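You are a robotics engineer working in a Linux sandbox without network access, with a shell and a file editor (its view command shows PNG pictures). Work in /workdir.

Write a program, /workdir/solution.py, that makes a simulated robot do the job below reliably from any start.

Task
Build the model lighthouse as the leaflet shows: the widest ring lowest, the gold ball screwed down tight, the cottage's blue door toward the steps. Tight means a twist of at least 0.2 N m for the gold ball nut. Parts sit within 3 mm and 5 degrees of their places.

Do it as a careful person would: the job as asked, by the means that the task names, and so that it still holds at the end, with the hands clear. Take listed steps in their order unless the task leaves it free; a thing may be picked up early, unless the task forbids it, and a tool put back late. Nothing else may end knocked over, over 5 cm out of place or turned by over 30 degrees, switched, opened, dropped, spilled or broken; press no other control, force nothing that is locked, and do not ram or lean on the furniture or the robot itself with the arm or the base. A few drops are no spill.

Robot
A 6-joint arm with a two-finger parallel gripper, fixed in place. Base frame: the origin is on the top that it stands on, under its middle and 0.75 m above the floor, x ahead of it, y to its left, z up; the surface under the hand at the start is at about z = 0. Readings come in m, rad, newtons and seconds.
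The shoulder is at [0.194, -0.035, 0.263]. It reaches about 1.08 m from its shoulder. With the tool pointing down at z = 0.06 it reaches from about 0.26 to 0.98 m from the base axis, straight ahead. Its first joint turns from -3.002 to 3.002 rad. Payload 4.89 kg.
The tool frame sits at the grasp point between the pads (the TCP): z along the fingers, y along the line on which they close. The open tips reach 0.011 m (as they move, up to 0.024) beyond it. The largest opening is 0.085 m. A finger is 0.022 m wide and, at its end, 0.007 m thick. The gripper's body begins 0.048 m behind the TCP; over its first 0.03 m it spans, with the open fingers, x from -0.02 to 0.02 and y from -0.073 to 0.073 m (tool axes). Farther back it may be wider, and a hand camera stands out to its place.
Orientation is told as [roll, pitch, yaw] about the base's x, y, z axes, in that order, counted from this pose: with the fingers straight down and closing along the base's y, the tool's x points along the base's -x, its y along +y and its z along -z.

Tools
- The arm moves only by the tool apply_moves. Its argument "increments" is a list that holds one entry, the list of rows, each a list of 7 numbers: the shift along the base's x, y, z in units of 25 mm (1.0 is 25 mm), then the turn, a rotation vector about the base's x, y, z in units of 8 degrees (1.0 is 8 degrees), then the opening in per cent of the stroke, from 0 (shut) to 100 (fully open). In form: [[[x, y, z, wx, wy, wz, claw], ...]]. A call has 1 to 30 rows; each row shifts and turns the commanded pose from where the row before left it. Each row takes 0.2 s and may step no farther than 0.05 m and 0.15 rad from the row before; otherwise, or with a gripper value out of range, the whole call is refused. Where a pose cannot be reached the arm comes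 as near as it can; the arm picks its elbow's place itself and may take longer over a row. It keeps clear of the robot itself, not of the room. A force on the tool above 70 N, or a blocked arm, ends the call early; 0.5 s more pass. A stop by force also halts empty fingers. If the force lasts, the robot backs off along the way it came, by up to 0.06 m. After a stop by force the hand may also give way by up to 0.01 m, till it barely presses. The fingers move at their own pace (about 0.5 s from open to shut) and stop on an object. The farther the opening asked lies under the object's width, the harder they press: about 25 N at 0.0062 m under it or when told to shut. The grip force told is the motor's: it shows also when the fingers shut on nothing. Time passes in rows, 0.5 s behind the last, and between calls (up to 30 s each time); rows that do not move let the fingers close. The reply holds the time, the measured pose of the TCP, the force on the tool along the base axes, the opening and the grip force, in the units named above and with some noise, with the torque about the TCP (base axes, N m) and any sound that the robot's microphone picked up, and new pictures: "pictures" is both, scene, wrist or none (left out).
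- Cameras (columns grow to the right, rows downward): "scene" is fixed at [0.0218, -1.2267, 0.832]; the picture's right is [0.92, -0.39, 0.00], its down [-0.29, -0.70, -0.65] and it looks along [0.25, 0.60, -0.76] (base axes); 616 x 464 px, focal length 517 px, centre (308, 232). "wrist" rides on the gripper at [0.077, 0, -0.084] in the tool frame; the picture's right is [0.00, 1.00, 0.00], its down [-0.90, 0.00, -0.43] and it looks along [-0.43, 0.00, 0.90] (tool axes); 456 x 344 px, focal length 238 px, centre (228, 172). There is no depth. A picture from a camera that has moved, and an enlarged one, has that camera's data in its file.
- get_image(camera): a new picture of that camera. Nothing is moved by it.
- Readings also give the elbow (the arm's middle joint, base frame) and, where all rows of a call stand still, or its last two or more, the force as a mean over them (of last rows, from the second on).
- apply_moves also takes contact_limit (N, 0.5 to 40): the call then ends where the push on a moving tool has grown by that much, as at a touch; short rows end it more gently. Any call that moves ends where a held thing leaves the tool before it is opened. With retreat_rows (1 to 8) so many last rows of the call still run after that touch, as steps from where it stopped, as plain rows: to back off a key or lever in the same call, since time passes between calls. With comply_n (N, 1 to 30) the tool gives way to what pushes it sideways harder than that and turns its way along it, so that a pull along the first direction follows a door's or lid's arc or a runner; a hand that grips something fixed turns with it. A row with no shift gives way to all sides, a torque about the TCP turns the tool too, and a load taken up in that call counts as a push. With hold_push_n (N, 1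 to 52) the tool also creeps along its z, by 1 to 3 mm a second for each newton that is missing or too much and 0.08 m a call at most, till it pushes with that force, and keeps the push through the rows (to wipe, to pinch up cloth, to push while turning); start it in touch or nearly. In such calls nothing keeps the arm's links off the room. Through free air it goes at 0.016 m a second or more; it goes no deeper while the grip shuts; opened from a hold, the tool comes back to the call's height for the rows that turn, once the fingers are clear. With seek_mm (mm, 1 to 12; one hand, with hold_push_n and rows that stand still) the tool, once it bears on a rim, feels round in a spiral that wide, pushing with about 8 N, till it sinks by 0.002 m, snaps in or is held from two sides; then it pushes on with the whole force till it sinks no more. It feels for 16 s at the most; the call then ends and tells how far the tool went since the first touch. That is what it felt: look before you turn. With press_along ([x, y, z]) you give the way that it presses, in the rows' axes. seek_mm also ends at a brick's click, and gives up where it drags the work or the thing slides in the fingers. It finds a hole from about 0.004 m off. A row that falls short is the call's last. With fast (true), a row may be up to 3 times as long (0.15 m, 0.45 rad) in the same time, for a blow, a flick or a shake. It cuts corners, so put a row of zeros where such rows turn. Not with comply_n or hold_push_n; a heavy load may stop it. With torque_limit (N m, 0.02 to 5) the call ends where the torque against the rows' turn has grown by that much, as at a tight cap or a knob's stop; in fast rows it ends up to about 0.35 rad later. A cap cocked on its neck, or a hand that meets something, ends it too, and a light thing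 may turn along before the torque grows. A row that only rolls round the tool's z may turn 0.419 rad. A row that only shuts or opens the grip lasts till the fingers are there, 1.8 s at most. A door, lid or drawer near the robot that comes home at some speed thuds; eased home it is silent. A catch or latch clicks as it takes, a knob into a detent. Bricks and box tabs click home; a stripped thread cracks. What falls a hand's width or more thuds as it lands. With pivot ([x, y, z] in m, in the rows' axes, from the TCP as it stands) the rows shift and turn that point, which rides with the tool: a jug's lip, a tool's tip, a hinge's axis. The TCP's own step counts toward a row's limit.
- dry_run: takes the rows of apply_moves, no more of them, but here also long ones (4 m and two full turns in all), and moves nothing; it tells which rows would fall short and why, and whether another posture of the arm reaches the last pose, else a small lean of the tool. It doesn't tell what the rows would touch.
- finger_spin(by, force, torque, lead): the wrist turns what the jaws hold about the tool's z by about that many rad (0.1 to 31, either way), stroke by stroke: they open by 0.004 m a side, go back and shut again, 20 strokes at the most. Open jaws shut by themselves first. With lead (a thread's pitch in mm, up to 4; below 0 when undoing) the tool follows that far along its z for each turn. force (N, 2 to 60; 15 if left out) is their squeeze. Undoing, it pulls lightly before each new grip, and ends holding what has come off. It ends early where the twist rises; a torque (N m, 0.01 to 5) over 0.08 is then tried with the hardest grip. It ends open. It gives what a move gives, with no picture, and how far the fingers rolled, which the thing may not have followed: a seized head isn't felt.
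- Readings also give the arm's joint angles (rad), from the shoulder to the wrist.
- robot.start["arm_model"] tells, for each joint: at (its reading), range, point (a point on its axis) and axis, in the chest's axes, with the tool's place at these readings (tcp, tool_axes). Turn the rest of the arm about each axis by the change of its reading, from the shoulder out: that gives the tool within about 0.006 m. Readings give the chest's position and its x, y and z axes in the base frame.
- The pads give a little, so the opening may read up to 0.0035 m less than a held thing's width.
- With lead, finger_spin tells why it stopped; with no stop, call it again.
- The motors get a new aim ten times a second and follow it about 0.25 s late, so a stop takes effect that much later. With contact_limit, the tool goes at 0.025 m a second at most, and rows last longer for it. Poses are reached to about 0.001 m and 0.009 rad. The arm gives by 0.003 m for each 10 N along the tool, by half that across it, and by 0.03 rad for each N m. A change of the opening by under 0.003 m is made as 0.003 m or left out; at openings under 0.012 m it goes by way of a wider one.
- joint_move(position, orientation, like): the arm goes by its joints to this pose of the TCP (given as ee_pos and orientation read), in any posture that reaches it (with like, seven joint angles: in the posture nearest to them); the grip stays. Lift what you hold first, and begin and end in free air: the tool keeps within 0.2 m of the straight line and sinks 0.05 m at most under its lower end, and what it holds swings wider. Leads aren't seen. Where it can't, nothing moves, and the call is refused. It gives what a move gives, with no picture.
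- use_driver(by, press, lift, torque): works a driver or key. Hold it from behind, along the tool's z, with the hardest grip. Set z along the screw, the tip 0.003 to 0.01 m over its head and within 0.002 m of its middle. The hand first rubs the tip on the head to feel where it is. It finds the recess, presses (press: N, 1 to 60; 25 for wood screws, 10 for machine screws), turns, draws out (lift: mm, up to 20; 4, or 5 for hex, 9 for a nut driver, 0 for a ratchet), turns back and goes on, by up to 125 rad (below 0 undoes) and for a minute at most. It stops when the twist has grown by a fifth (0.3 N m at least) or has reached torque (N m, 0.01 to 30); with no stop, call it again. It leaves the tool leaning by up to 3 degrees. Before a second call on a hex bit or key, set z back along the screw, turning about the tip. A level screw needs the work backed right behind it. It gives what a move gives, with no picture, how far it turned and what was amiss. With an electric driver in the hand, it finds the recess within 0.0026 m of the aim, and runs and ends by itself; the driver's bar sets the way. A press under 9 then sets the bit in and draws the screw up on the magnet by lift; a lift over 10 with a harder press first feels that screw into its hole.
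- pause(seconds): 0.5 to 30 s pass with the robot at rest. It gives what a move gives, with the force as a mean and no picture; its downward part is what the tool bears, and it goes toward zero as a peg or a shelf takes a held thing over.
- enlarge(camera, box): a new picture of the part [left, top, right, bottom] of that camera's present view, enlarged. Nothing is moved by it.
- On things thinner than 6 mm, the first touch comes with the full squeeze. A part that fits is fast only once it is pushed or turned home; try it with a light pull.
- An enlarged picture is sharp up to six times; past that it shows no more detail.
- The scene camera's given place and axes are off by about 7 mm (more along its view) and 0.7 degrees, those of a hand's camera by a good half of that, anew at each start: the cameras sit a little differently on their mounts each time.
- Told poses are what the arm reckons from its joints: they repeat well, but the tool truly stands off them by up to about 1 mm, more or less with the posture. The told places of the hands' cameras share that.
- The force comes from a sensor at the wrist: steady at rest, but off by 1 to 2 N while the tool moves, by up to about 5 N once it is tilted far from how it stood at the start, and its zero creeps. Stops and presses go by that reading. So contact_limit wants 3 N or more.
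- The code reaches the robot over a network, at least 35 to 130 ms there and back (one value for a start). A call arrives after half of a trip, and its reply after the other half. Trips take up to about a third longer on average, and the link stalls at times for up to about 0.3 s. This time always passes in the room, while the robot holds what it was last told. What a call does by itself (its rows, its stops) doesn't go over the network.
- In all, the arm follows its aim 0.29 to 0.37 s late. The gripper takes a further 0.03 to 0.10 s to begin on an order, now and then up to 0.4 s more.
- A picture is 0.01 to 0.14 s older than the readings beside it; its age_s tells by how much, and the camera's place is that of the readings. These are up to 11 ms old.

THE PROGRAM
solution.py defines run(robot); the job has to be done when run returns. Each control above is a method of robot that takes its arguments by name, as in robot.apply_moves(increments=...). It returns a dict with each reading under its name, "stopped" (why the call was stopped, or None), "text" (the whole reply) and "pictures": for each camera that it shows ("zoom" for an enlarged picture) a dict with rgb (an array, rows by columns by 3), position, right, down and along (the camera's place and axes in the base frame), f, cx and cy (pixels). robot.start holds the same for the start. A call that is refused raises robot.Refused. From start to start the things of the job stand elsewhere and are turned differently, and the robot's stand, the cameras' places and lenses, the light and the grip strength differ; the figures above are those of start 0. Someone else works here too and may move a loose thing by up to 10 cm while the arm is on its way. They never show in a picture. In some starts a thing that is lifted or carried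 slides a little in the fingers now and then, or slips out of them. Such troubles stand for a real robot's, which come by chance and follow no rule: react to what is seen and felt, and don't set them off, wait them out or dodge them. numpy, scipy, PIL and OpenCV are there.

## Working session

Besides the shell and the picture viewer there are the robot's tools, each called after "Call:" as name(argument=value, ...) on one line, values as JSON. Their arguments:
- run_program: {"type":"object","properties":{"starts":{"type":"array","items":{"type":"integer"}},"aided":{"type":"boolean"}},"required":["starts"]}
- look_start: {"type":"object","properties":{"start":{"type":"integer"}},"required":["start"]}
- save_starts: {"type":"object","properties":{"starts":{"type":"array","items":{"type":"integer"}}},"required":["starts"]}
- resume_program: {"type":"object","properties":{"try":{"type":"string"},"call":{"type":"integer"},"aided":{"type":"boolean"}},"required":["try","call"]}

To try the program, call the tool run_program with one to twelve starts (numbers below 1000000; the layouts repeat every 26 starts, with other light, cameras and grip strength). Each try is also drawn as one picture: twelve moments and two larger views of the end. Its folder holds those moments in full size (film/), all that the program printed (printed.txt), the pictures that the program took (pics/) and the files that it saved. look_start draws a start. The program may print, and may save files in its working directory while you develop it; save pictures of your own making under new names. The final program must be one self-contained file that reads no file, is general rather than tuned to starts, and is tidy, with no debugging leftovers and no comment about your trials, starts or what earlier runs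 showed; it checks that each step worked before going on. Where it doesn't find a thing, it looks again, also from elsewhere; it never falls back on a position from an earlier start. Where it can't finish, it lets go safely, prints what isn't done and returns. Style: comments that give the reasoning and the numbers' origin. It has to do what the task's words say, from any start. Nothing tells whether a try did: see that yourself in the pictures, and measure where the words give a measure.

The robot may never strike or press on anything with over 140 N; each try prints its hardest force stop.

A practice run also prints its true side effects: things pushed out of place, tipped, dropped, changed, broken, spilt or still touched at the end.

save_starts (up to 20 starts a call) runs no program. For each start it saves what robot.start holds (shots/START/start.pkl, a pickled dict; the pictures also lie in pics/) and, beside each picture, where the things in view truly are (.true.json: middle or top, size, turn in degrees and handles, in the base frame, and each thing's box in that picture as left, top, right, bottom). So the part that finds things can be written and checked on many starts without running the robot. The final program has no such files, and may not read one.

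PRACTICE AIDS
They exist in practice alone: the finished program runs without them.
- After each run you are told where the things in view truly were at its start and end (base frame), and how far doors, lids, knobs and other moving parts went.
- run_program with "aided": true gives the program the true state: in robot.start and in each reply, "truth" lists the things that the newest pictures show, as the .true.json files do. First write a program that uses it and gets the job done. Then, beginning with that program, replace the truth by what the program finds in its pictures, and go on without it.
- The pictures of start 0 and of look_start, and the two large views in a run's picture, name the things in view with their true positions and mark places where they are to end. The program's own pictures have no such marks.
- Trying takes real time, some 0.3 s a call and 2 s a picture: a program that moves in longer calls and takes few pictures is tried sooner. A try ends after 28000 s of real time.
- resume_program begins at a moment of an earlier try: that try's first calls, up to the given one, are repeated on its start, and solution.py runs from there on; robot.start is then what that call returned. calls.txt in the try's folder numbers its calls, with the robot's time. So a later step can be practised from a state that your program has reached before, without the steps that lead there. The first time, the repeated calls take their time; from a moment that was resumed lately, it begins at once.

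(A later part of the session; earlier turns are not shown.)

View /workdir/v/a.png

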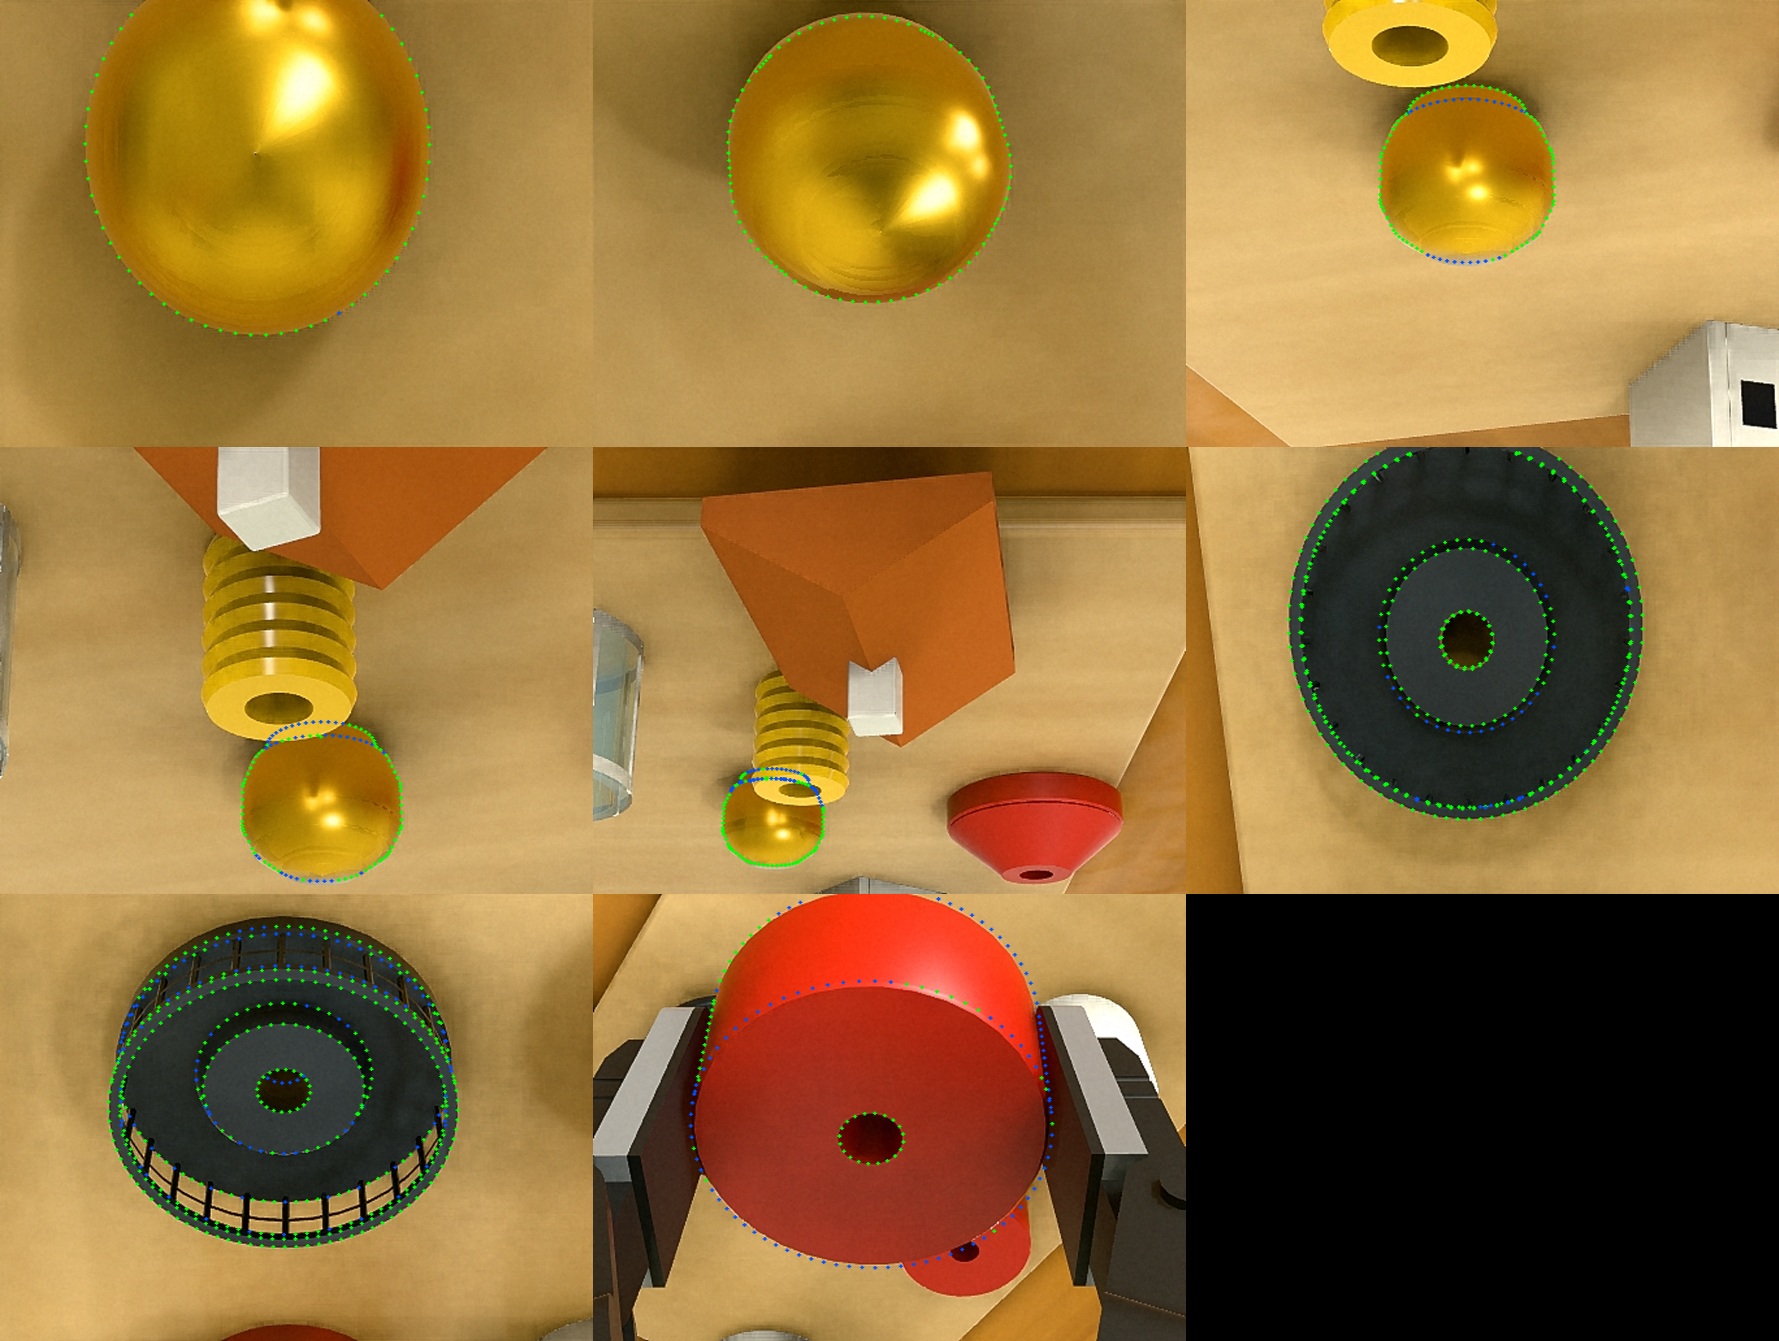

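```bash
cd /workdir; ls; ls src runs; cat src/a_geom.py src/b_shape.py
```

```text
lv.py
m1.py
m2.py
m3.py
m4.py
m5.py
meas.py
mont.py
pics
runs
shots
solution.py
src
start0
tab.py
v
runs:
003_start2
004_start2
005_start2
006_start2

src:
a_geom.py
b_shape.py
d_view.py
e1.py
e2.py
e3.py
x_base.py
import itertools

import cv2
import numpy as np
from scipy.spatial import ConvexHull
from scipy.spatial.transform import Rotation

MM = 1e-3
DEG = np.pi / 180
EX, EY, UP = np.eye(3)


# ----------------------------------------------------------------------------
# Poses (4 x 4 matrices)
# ----------------------------------------------------------------------------

def unit(v):
    v = np.asarray(v, float)
    return v / np.maximum(np.linalg.norm(v, axis=-1, keepdims=True), 1e-12)


def turn(rotvec):
    return Rotation.from_rotvec(rotvec).as_matrix()


def rotvec_of(rot):
    return Rotation.from_matrix(rot).as_rotvec()


def pose(rot=None, at=(0, 0, 0)):
    out = np.eye(4)
    if rot is not None:
        out[:3, :3] = rot
    out[:3, 3] = at
    return out


def inverse(p):
    return pose(p[:3, :3].T, -p[:3, :3].T @ p[:3, 3])


def apply(p, points):
    return np.asarray(points, float) @ p[:3, :3].T + p[:3, 3]


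def shifted(p, by):
    return pose(p[:3, :3], p[:3, 3] + by)


def nudged(p, step):
    """The pose shifted by step[:3] and turned by step[3:] about its own origin."""
    return pose(turn(step[3:]) @ p[:3, :3], p[:3, 3] + step[:3])


def swing(a, b):
    """The smallest rotation that takes direction a to direction b."""
    axis = np.cross(a, b)
    if np.linalg.norm(axis) < 1e-9:
        axis = np.cross(a, EX if abs(a[0]) < 0.9 else EY)
    return turn(unit(axis) * angle(a, b))


def angle(a, b):
    return float(np.arccos(np.clip(unit(a) @ unit(b), -1, 1)))


def heading(v):
    return float(np.arctan2(v[1], v[0]))


def level(azimuth):
    return np.array([np.cos(azimuth), np.sin(azimuth), 0.0])


def wrap(a):
    return (a + np.pi) % (2 * np.pi) - np.pi


def gap(a, b):
    """Distance and angle between two poses."""
    return (float(np.linalg.norm(a[:3, 3] - b[:3, 3])),
            float(np.linalg.norm(rotvec_of(a[:3, :3] @ b[:3, :3].T))))


def line_points(a, b, step):
    """Points along a line, evenly spread, none at its ends."""
    a, b = np.asarray(a, float), np.asarray(b, float)
    n = max(1, int(round(np.linalg.norm(b - a) / step)))
    return a + (np.arange(n)[:, None] + 0.5) / n * (b - a)


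# ----------------------------------------------------------------------------
# Shapes. Each can tell which points lie inside it, which edges a camera would
# see on it, and gives points on its skin for clearance checks.
# ----------------------------------------------------------------------------

class Lathe:
    """A solid of revolution about z. The profile is (radius, height) in mm,
    anticlockwise. Corners blunter than `crease` show only as an outline."""

    def __init__(self, profile, crease=28 * DEG, step=2.0 * MM, opaque=True):
        self.profile = np.array(profile, float) * MM
        self.step, self.opaque = step, opaque
        ahead = np.roll(self.profile, -1, 0) - self.profile
        self.normal = unit(np.c_[ahead[:, 1], -ahead[:, 0]])
        before = np.roll(self.normal, 1, 0)
        self.sharp = (self.normal * before).sum(1) < np.cos(crease)
        self.low = self.profile.min(0) * [0, 1] - [0, MM]
        self.cell = 0.1 * MM
        size = np.ceil((self.profile.max(0) + MM - self.low) / self.cell).astype(int)
        self.solid = np.zeros(size[::-1], np.uint8)
        cv2.fillPoly(self.solid, [np.round((self.profile - self.low) / self.cell).astype(np.int32)], 1)
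        # Shrunk a little, so that an edge does not hide itself.
        self.solid = cv2.erode(self.solid, np.ones((5, 5), np.uint8))

    def inside(self, points):
        if not self.opaque:
            return np.zeros(points.shape[:-1], bool)
        col = np.minimum(np.hypot(points[..., 0], points[..., 1]) / self.cell, self.solid.shape[1] - 1)
        row = np.clip((points[..., 2] - self.low[1]) / self.cell, 0, self.solid.shape[0] - 1)
        return self.solid[row.astype(int), col.astype(int)] > 0

    def edges(self, eye):
        points, tangents = [], []
        rho, toward = max(np.hypot(eye[0], eye[1]), 1e-9), heading(eye)
        for k, (r, z) in enumerate(self.profile):
            if r > 0:
                count = max(20, int(2 * np.pi * r / self.step))
                phi = (np.arange(count) + 0.5) * 2 * np.pi / count
                facing = [n[0] * (rho * np.cos(phi - toward) - r) + n[1] * (eye[2] - z) > 0
                          for n in (self.normal[k - 1], self.normal[k])]
                if self.sharp[k]:
                    phi = phi[facing[0] | facing[1] | (not self.opaque)]
                else:
                    phi = phi[facing[0] != facing[1]]
                points.append(np.c_[r * np.cos(phi), r * np.sin(phi), np.full(len(phi), z)])
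                tangents.append(np.c_[-np.sin(phi), np.cos(phi), np.zeros(len(phi))])
            # The two lines at which the view grazes the cone up to the next corner.
            nr, nz = self.normal[k]
            if nr > 0.05:
                graze = (r - nz * (eye[2] - z) / nr) / rho
                if abs(graze) < 1:
                    r1, z1 = self.profile[(k + 1) % len(self.profile)]
                    for side in (-1, 1):
                        out = level(toward + side * np.arccos(graze))
                        a, b = r * out + z * UP, r1 * out + z1 * UP
                        points.append(line_points(a, b, self.step))
                        tangents.append(np.tile(unit(b - a), (len(points[-1]), 1)))
        return np.vstack(points), np.vstack(tangents)

    def skin(self, step):
        out = []
        for a, b in zip(self.profile, np.roll(self.profile, -1, 0)):
            for r, z in np.vstack([a, line_points(a, b, step)[:int(np.linalg.norm(b - a) > step) * 99]]):
                phi = np.linspace(0, 2 * np.pi, max(1, int(2 * np.pi * r / step)), endpoint=False)
                out.append(np.c_[r * np.cos(phi), r * np.sin(phi), np.full(len(phi), z)])
        return np.vstack(out)


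class Block:
    """A convex solid given by its corners (mm). `shown` picks the edges to look for."""

    def __init__(self, corners, step=2.0 * MM, shown=None):
        self.corners = np.array(corners, float) * MM
        hull = ConvexHull(self.corners)
        self.faces = hull.simplices
        self.planes = np.unique(np.round(hull.equations, 6), axis=0)
        points, tangents, sides = [np.zeros((0, 3))], [np.zeros((0, 3))], [np.zeros((0, 2, 4))]
        for i, j in itertools.combinations(range(len(self.faces)), 2):
            shared = np.intersect1d(self.faces[i], self.faces[j])
            if len(shared) == 2 and hull.equations[i, :3] @ hull.equations[j, :3] < 0.97:
                a, b = self.corners[shared]
                if shown is None or shown(a / MM, b / MM):
                    points.append(line_points(a, b, step))
                    tangents.append(np.tile(unit(b - a), (len(points[-1]), 1)))
                    sides.append(np.tile(hull.equations[[i, j]], (len(points[-1]), 1, 1)))
        self.points, self.tangents, self.sides = map(np.concatenate, (points, tangents, sides))

    def inside(self, points):
        return (points @ self.planes[:, :3].T + self.planes[:, 3] < -0.2 * MM).all(-1)

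    def edges(self, eye):
        seen = (self.sides @ np.append(eye, 1) > 0).any(1)
        return self.points[seen], self.tangents[seen]

    def skin(self, step):
        out = [self.corners]
        for a, b, c in self.corners[self.faces]:
            n = int(max(np.linalg.norm(b - a), np.linalg.norm(c - a), np.linalg.norm(c - b)) / step) + 1
            i, j = np.nonzero(np.add.outer(np.arange(n + 1), np.arange(n + 1)) <= n)
            out.append(a + np.outer(i / n, b - a) + np.outer(j / n, c - a))
        return np.vstack(out)


class Lines:
    """Edges without a body (mm). With `facing` they show from that side only."""

    def __init__(self, lines, step=2.0 * MM, facing=None):
        lines = np.array(lines, float) * MM
        runs = [line_points(a, b, step) for a, b in lines]
        self.points = np.vstack(runs)
        self.tangents = np.vstack([np.tile(unit(b - a), (len(run), 1)) for (a, b), run in zip(lines, runs)])
        self.facing = facing

    def inside(self, points):
        return np.zeros(points.shape[:-1], bool)

    def edges(self, eye):
        if self.facing is None:
            return self.points, self.tangents
        seen = unit(eye - self.points) @ self.facing > 0.15
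        return self.points[seen], self.tangents[seen]

    def skin(self, step):
        return np.zeros((0, 3))


class Shape:
    """Several solids as one thing."""

    def __init__(self, *solids, grain=3 * MM):
        self.solids = solids
        points = np.vstack([s.skin(grain) for s in solids])
        self.skin = points[np.unique(np.round(points / grain * 1.3), axis=0, return_index=True)[1]]
        self.hull = points[ConvexHull(points).vertices]
        self.middle = (points.min(0) + points.max(0)) / 2
        self.radius = float(np.linalg.norm(points - self.middle, axis=1).max())

    def hides(self, points, eye, steps=44):
        """Which of the points this thing hides from the eye (all in its own frame)."""
        ray = unit(eye - points)
        offset = points - self.middle
        mid = -(offset * ray).sum(1)
        half = np.sqrt(np.maximum(mid ** 2 - (offset ** 2).sum(1) + self.radius ** 2, 0))
        near = np.maximum(mid - half, 0)
        far = np.minimum(mid + half, np.linalg.norm(eye - points, axis=1))
        hidden = far > near
        if hidden.any():
            # Steps are short near the point, where thin walls matter most.
            share = np.linspace(0.04, 1, steps) ** 1.5
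            along = near[hidden, None] + (far - near)[hidden, None] * share
            probes = points[hidden, None] + along[..., None] * ray[hidden, None]
            hidden[hidden] = np.any([s.inside(probes).any(1) for s in self.solids], axis=0)
        return hidden

    def edges(self, eye):
        points, tangents = map(np.vstack, zip(*[s.edges(eye) for s in self.solids]))
        seen = ~self.hides(points, eye)
        return points[seen], tangents[seen]


def box(x, y, z):
    return list(itertools.product(x, y, z))


def loop(points):
    return [(a, b) for a, b in zip(points, list(points[1:]) + [points[0]])]
```

```bash
cd /workdir; cat src/d_view.py; cat src/x_base.py; cat meas.py; cat lv.py
```

```text
# ----------------------------------------------------------------------------
# Pictures, and fitting a shape's edges to them
# ----------------------------------------------------------------------------

class Mount:
    """How a camera truly sits: a shift and a turn (its own axes) from where it is told to be."""

    def __init__(self):
        self.error = np.zeros(6)

    def pose(self):
        return pose(turn(self.error[3:]), self.error[:3])


class View:
    """A picture with its camera. `screens` lists (shape, pose) of things that may block the view."""

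    def __init__(self, picture, mount, screens=()):
        self.picture, self.mount, self.screens = picture, mount, list(screens)
        self.rgb = np.asarray(picture["rgb"], np.float32)
        self.f = picture["f"]
        self.centre = np.array([picture["cx"], picture["cy"]]) - 0.5    # pixel k spans k to k + 1
        self.size = np.array(self.rgb.shape[1::-1])
        left, _, right = np.linalg.svd(np.c_[picture["right"], picture["down"], picture["along"]])
        self.told = pose(left @ right, picture["position"])
        self._blurred = {}

    @property
    def eye(self):
        return self.told @ self.mount.pose()

    def project(self, points):
        local = apply(inverse(self.eye), points)
        return self.centre + self.f * local[..., :2] / np.maximum(local[..., 2:], 1e-3)

    def frames(self, pixels, margin=0):
        return ((pixels >= margin) & (pixels <= self.size - 1 - margin)).all(-1)

    def ray(self, pixels):
        flat = (np.asarray(pixels, float) - self.centre) / self.f
        return np.concatenate([flat, np.ones_like(flat[..., :1])], -1) @ self.eye[:3, :3].T

    def on_level(self, pixels, height):
        """Where the rays through these pixels meet a level plane."""
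        ray, eye = self.ray(pixels), self.eye[:3, 3]
        return eye + ray * ((height - eye[2]) / np.minimum(ray[..., 2:], -1e-3))

    def scale(self, point):
        """Pixels to the metre at that point."""
        return self.f / max(apply(inverse(self.eye), point)[2], 0.02)

    def blurred(self, sigma):
        sigma = round(2 * sigma) / 2
        if sigma not in self._blurred:
            self._blurred[sigma] = cv2.GaussianBlur(self.rgb, (0, 0), sigma)
        return self._blurred[sigma]

    def colours(self, pixels, sigma=1.0):
        flat = np.asarray(pixels, np.float32).reshape(-1, pixels.shape[-2], 2)
        out = cv2.remap(self.blurred(sigma), flat, None, cv2.INTER_LINEAR, borderMode=cv2.BORDER_REPLICATE)
        return out.reshape(pixels.shape[:-1] + (3,))

    def blocked(self, points):
        out = np.zeros(len(points), bool)
        for shape, where in self.screens:
            back = inverse(where)
            out |= shape.hides(apply(back, points), apply(back, self.eye[:3, 3]), steps=24)
        return out


class Trace:
    """A shape's edge points in one view, each with the picture's edges that lie near it."""

    CHOICES = 3

    def __init__(self, view, shape, where, reach):
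        self.view = view
        local, tangent = shape.edges(apply(inverse(where), view.eye[:3, 3]))
        self.expected = len(local)
        points = apply(where, local)
        pixels = view.project(points)
        along = view.project(points + 0.1 * MM * tangent @ where[:3, :3].T) - pixels
        self.scale = view.f / np.maximum(apply(inverse(view.eye), points)[:, 2], 0.02)
        # An edge seen end-on has no direction in the picture.
        keep = view.frames(pixels, 3) & (np.linalg.norm(along, axis=1) > 0.02 * MM * self.scale)
        keep[keep] = ~view.blocked(points[keep])
        self.local, self.pixels, self.scale = local[keep], pixels[keep], self.scale[keep]
        along = unit(along[keep])
        self.normal = np.c_[-along[:, 1], along[:, 0]]
        self.offset = self.strength = np.zeros((0, self.CHOICES))
        if len(self.local):
            self._search(along, reach * np.median(self.scale) + 2.5)

    def _search(self, along, reach_px):
        stride = max(1.0, reach_px / 24)
        count = int(reach_px / stride) + 2
        steps = np.arange(-count, count + 1) * stride
        line = self.pixels[:, None] + steps[:, None] * self.normal[:, None]
        rows = [self.view.colours(line + k * stride * along[:, None], stride) for k in (-1.5, 0, 1.5)]
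        mean = sum(rows) / 3
        across = np.linalg.norm(mean[:, 2:] - mean[:, :-2], axis=2) / 2
        # A true edge changes across its line, not along it: this drops edges that merely cross.
        lengthwise = np.linalg.norm(rows[2] - rows[0], axis=2)[:, 1:-1] / 3
        before, here, after = across[:, :-2], across[:, 1:-1], across[:, 2:]
        peak = (here >= before) & (here > after) & self.view.frames(line[:, 2:-2], 1)
        strength = np.where(peak, np.maximum(here - 2 * lengthwise[:, 1:-1], 0), 0)
        offset = steps[2:-2] + stride * 0.5 * (before - after) / np.minimum(before - 2 * here + after, -1e-6)
        best = np.argsort(-strength, axis=1)[:, :self.CHOICES]
        self.offset = np.take_along_axis(offset, best, 1)
        # Grain and wood figure stay under about 2 grey levels a pixel; from 8 on an edge is plain.
        self.strength = np.clip((np.take_along_axis(strength, best, 1) - 1.5) / 6, 0, 1)

    def misfit(self, where, slack):
        """Each point's distance (m) from its likeliest edge, and how far that match is trusted."""
        moved = ((self.view.project(apply(where, self.local)) - self.pixels) * self.normal).sum(1)
        off = (moved[:, None] - self.offset) / self.scale[:, None]
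        trust = self.strength * np.exp(-0.5 * off ** 2 / (slack ** 2 + (0.6 / self.scale[:, None]) ** 2))
        best = trust.argmax(1)[:, None]
        return np.take_along_axis(off, best, 1)[:, 0], np.take_along_axis(trust, best, 1)[:, 0]

    def slopes(self, where):
        """How the misfits change with the thing's pose and with the camera's mount."""
        points, eye = apply(where, self.local), self.view.eye
        seen = apply(inverse(eye), points)
        push = np.c_[self.normal, -(self.normal * seen[:, :2]).sum(1) / seen[:, 2]]
        world = push @ eye[:3, :3].T
        return np.c_[world, np.cross(points - where[:3, 3], world)], -np.c_[push, np.cross(seen, push)]


class Fit:
    """A pose with its evidence: `score` is the share of the edge points that lie on an edge,
    `seen` the share of them that the pictures hold at all."""

    def __init__(self, where, score, seen):
        self.pose, self.score, self.seen = where, score, seen


FREE = np.array([0.02, 0.02, 0.02, 0.5, 0.5, 0.5])      # how far a pose may stray from its guess
FLAT = np.array([0.02, 0.02, 1e-5, 1e-5, 1e-5, 0.5])    # ... when the thing is known to lie level


def fit(shape, guess, views, reach, spread=FREE, finest=0.15 * MM, mount=None):
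    """Pull the shape's edges onto the pictures' edges, from up to `reach` away.

    The arm's told pose is off by some tenths of a millimetre, differently for each view, so
    every view after the first may shift by that much. With `mount`, the camera's seat is
    solved for too (the task gives about 4 mm and 0.4 degrees for it)."""
    where, shifts = guess.copy(), np.zeros((len(views), 3))
    sigma = np.r_[spread, [4 * MM] * 3, [0.4 * DEG] * 3,
                  np.repeat([0.3 * MM if len(views) > 1 else 1e-6], 3 * len(views))]
    slack, last = reach / 2, 0
    while last < 2:
        last += slack <= finest
        traces = [Trace(view, shape, shifted(where, shift), 2.5 * slack) for view, shift in zip(views, shifts)]
        for _ in range(3):
            state = np.r_[where[:3, 3] - guess[:3, 3], rotvec_of(where[:3, :3] @ guess[:3, :3].T),
                          mount.error if mount else np.zeros(6), shifts.ravel()]
            normal, pull = np.diag(sigma ** -2.0), state / sigma ** 2
            for k, trace in enumerate(traces):
                if len(trace.local) < 8:
                    continue
                off, trust = trace.misfit(shifted(where, shifts[k]), slack)
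                by_pose, by_mount = trace.slopes(shifted(where, shifts[k]))
                rows = np.zeros((len(off), len(sigma)))
                rows[:, :6], rows[:, 12 + 3 * k:15 + 3 * k] = by_pose, by_pose[:, :3]
                if mount:
                    rows[:, 6:12] = by_mount
                # Neighbouring points err together: a view counts as 60 measurements at the most.
                weight = trust * min(1, 60 / len(off)) / ((slack / 2) ** 2 + (0.3 / trace.scale) ** 2)
                normal += rows.T @ (rows * weight[:, None])
                pull += rows.T @ (off * weight)
            step = -np.linalg.solve(normal, pull)
            where, shifts = nudged(where, step[:6]), shifts + step[12:].reshape(-1, 3)
            if mount:
                mount.error = mount.error + step[6:12]
        slack = max(slack * 0.6, finest)
    trust = np.concatenate([t.misfit(shifted(where, s), 1.5 * finest)[1] for t, s in zip(traces, shifts)])
    found = Fit(where, float(trust.sum() / max(len(trust), 12)),
                len(trust) / max(sum(t.expected for t in traces), 1))
    found.shifts = shifts
    return found
import numpy as np, time, os, pickle
from scipy.spatial.transform import Rotation as Rot
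R0=np.diag([-1.,1.,-1.])
def rotv(v): return Rot.from_rotvec(v).as_matrix()
def logR(R): return Rot.from_matrix(R).as_rotvec()
def Rz(a): return rotv([0,0,a])
def Ry(a): return rotv([0,a,0])
def toolR(yaw,tilt=0.): # tilt>0: fingers point toward +x(yaw), camera on the upper side when yaw side is flipped
    return Rz(yaw)@Ry(tilt)@R0
class X:
    def __init__(s,robot):
        s.robot=robot; s.r=robot.start; s.claw=100.; s.log=[]
        s.upd(s.r)
    def upd(s,r):
        if 'ee_pos' in r:
            s.r=r; s.p=np.array(r['ee_pos']); s.R=Rot.from_euler('xyz',r['orientation']).as_matrix()@R0
        if r.get('truth'): s.truth={**getattr(s,'truth',{}),**{t['name']:t for t in r['truth']}}
        return r
    def rows(s,p,R,step=0.04,astep=0.12,p0=None,R0_=None):
        p0=s.p if p0 is None else p0; R0_=s.R if R0_ is None else R0_
        d=np.array(p)-p0; w=logR(R@R0_.T)
        n=int(max(1,np.ceil(np.linalg.norm(d)/step),np.ceil(np.linalg.norm(w)/astep)))
        return [[*(d/n/0.025),*(w/n/np.radians(8)),s.claw] for _ in range(n)]
    def go(s,p,R=None,step=0.04,astep=0.12,still=1,**kw):
        R=s.R if R is None else R
        rows=s.rows(p,R,step,astep)+[[0,0,0,0,0,0,s.claw]]*still
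        while rows:
            r=s.upd(s.robot.apply_moves(increments=[[list(map(float,x)) for x in rows[:30]]],**kw)); rows=rows[30:]
            if r['stopped']: print('STOP',r['stopped']); break
        return r
    def grip(s,w):
        s.claw=float(np.clip(w/0.085*100,0,100))
        return s.upd(s.robot.apply_moves(increments=[[[0,0,0,0,0,0,s.claw]]]))
    def pic(s,cam='wrist',tag=''):
        r=s.upd(s.robot.get_image(camera=cam)); p=r['pictures'][cam]; s.log.append(dict(tag=tag,cam=cam,pic=p,truth=r.get('truth'),p=s.p,R=s.R,r={k:v for k,v in s.r.items() if k not in('pictures','truth')})); s.last=p; return p
    def camnom(s):
        return dict(position=s.p+s.R@[0.077,0,-0.084],right=s.R@[0,1,0],down=s.R@[-0.9026,0,-0.4305],along=s.R@[-0.4305,0,0.9026],f=238.5,cx=228,cy=172)
    def zoom(s,P,size,cam='wrist',tag=''):
        c=s.camnom() if cam=='wrist' else s.robot.start['pictures']['scene']
        d=np.array(P)-c['position']; z=d@c['along']; u=c['cx']+c['f']*(d@c['right'])/z; v=c['cy']+c['f']*(d@c['down'])/z
        h=max(c['cy']/6,size/2*c['f']/z); w=h*c['cx']/c['cy']
        u=np.clip(u,w,2*c['cx']-w); v=np.clip(v,h,2*c['cy']-h)
        r=s.upd(s.robot.enlarge(camera=cam,box=[float(u-w),float(v-h),float(u+w),float(v+h)])); p=r['pictures']['zoom']
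        s.log.append(dict(tag=tag,cam=cam+'zoom',pic=p,truth=r.get('truth'),p=s.p,R=s.R,r={k:v for k,v in s.r.items() if k not in('pictures','truth')})); return p
    def save(s): pickle.dump(s.log,open('log.pkl','wb'))
import pickle,numpy as np,cv2,sys,time
from scipy.optimize import least_squares
for f in('a_geom','b_shape','d_view'): exec(open(f'src/{f}.py').read())
from lv import tile
def draw(view,items,s=2):
    im=cv2.resize(view.picture['rgb'],None,fx=s,fy=s,interpolation=cv2.INTER_CUBIC)
    for shape,where in items:
        t=Trace(view,shape,where,0.5e-3)
        if not len(t.local): continue
        off,tr=t.misfit(where,0.25e-3)
        for p,q in zip(t.pixels,tr):
            cv2.circle(im,tuple(np.round(((p+.5)*s-.5)*16).astype(int)),20,(0,255,0) if q>0.4 else (0,80,255),-1,cv2.LINE_AA,4)
    return im
def tri(obs,x0=(0.3,-0.6,0.02)):
    r=least_squares(lambda X:np.concatenate([v.project(X)-uv for v,uv in obs]),x0); return r.x,np.abs(r.fun).max()
def fitgeo(make,par,where,views,slacks=(1.0,.6,.4,.25,.15,.15),spread=FREE):
    """fit shape params (mm) + pose"""
    par=np.array(par,float)
    for sl in slacks:
        sl*=MM
        F=fit(make(*par),where,views,2*sl,spread,finest=sl); where=F.pose
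        sh=make(*par); rows=[];offs=[];ws=[]
        alt=[make(*(par+0.02*np.eye(len(par))[j])) for j in range(len(par))]
        from scipy.spatial import cKDTree
        for k,(v,s) in enumerate(zip(views,F.shifts)):
            w=shifted(where,s); t=Trace(v,sh,w,2.5*sl)
            if len(t.local)<8: continue
            off,tr=t.misfit(w,sl); bp,_=t.slopes(w); eye=apply(inverse(w),v.eye[:3,3])
            J=np.zeros((len(off),len(par)+6+3*len(views))); J[:,len(par):len(par)+6]=bp; J[:,len(par)+6+3*k:len(par)+9+3*k]=bp[:,:3]
            for j,a in enumerate(alt):
                pts=np.vstack([q.edges(eye)[0] for q in a.solids]); d,i=cKDTree(pts).query(t.local)
                J[:,j]=(((pts[i]-t.local)@w[:3,:3].T)*bp[:,:3]).sum(1)/0.02*(d<0.2e-3)
            rows.append(J);offs.append(off);ws.append(tr/((sl/2)**2+(0.3/t.scale)**2))
        J=np.vstack(rows);off=np.concatenate(offs);w=np.concatenate(ws)
        sig=np.r_[[0.7]*len(par),spread,[0.2*MM]*3*len(views)]
        st=-np.linalg.solve(J.T@(J*w[:,None])+np.diag(sig**-2.),J.T@(off*w)+np.r_[np.zeros(len(par)+6),F.shifts.ravel()/(0.2*MM)**2])
        par=par+st[:len(par)]; where=nudged(where,st[len(par):len(par)+6])
    F=fit(make(*par),where,views,0.4*MM,spread)
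    return par,F
L4=pickle.load(open('runs/004_start2/log.pkl','rb')); L5=pickle.load(open('runs/005_start2/log.pkl','rb'))
M=Mount(); M.error=np.array([2.96,4.84,-1.32,-3.4,-3.0,7.5])*1e-3
V4=[View(l['pic'],M) for l in L4]; V5=[View(l['pic'],M if l['cam'].startswith('wrist') else Mount()) for l in L5]
import pickle,sys,numpy as np
from PIL import Image,ImageDraw
def tile(ims,out,cols=4,labels=None):
    w=max(i.shape[1] for i in ims);h=max(i.shape[0] for i in ims);rows=(len(ims)+cols-1)//cols
    M=Image.new('RGB',(w*cols,h*rows));D=ImageDraw.Draw(M)
    for k,i in enumerate(ims):
        M.paste(Image.fromarray(i),((k%cols)*w,(k//cols)*h))
        if labels: D.text(((k%cols)*w+3,(k//cols)*h+3),str(labels[k]),fill=(0,0,255))
    M.save(out)
if __name__=='__main__':
    L=pickle.load(open(sys.argv[1]+'/log.pkl','rb'))
    idx=eval(sys.argv[2]); idx=[i for i in idx if i<len(L)]
    tile([L[i]['pic']['rgb'] for i in idx],sys.argv[3],int(sys.argv[4]),[f"{i} {L[i]['tag']}" for i in idx]); print(len(L))
```

View /workdir/start0/pics/000_scene.png

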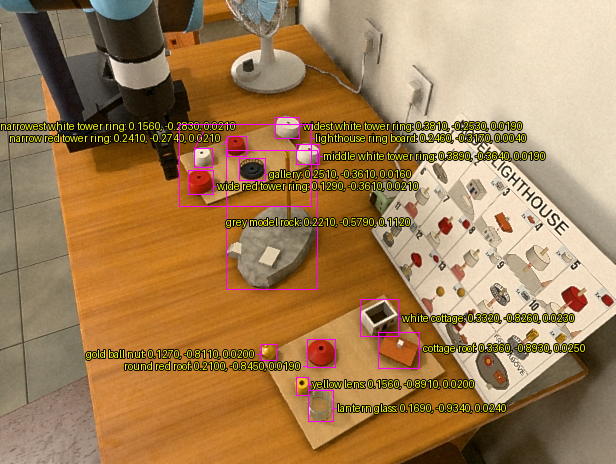

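```bash
cd /workdir; cat mont.py; ls shots/0/pics; python3 mont.py v/a.png 4 0.75 $(for i in 1 3 4 5 7 11 12 13 17 20 21 24; do echo shots/$i/pics/000_scene.png; done); python3 lv.py runs/005_start2 "range(8,28)" v/b.png 5; cat tab.py
```

```text
import sys,numpy as np
from PIL import Image
def mont(files,out,cols=3,scale=1):
    ims=[Image.open(f).convert('RGB') for f in files]
    w=max(i.width for i in ims);h=max(i.height for i in ims)
    w=int(w*scale);h=int(h*scale)
    rows=(len(ims)+cols-1)//cols
    M=Image.new('RGB',(w*cols,h*rows))
    for k,i in enumerate(ims):
        if scale!=1:i=i.resize((int(i.width*scale),int(i.height*scale)),Image.LANCZOS)
        M.paste(i,((k%cols)*w,(k//cols)*h))
    M.save(out)
if __name__=='__main__':
    mont(sys.argv[4:],sys.argv[1],int(sys.argv[2]),float(sys.argv[3]))
000_scene.json
000_scene.png
000_scene.true.json
000_wrist.json
000_wrist.png
000_wrist.true.json
39
import json,pickle,numpy as np
T={}
for i in range(26):
    d={}
    for c in('wrist','scene'):
        for t in json.load(open(f'shots/{i}/pics/000_{c}.true.json'))['things']: d[t['name']]=t
    T[i]=d
names=sorted({n for d in T.values() for n in d})
for n in names:
    if 'fan' in n or 'mosq' in n: continue
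    print(n,[ (T[i][n].get('tilt')) if n in T[i] else None for i in range(26)], {tuple(T[i][n]['size']) for i in range(26) if n in T[i]})
for i in range(26):
    s=pickle.load(open(f'shots/{i}/start.pkl','rb'))
    print(i,s['ee_pos'],s['orientation'],s['pictures']['scene']['position'],s['pictures']['scene']['f'],s['pictures']['wrist']['f'], s['pictures']['scene']['rgb'].shape, T[i].get('lighthouse ring board',{}).get('centre'),T[i].get('lighthouse ring board',{}).get('yaw'), s['joint angles'][0], s['joint angles'][-1])
print([ (n,T[2][n]) for n in T[2] if 'fan' in n or 'mosq' in n])
```

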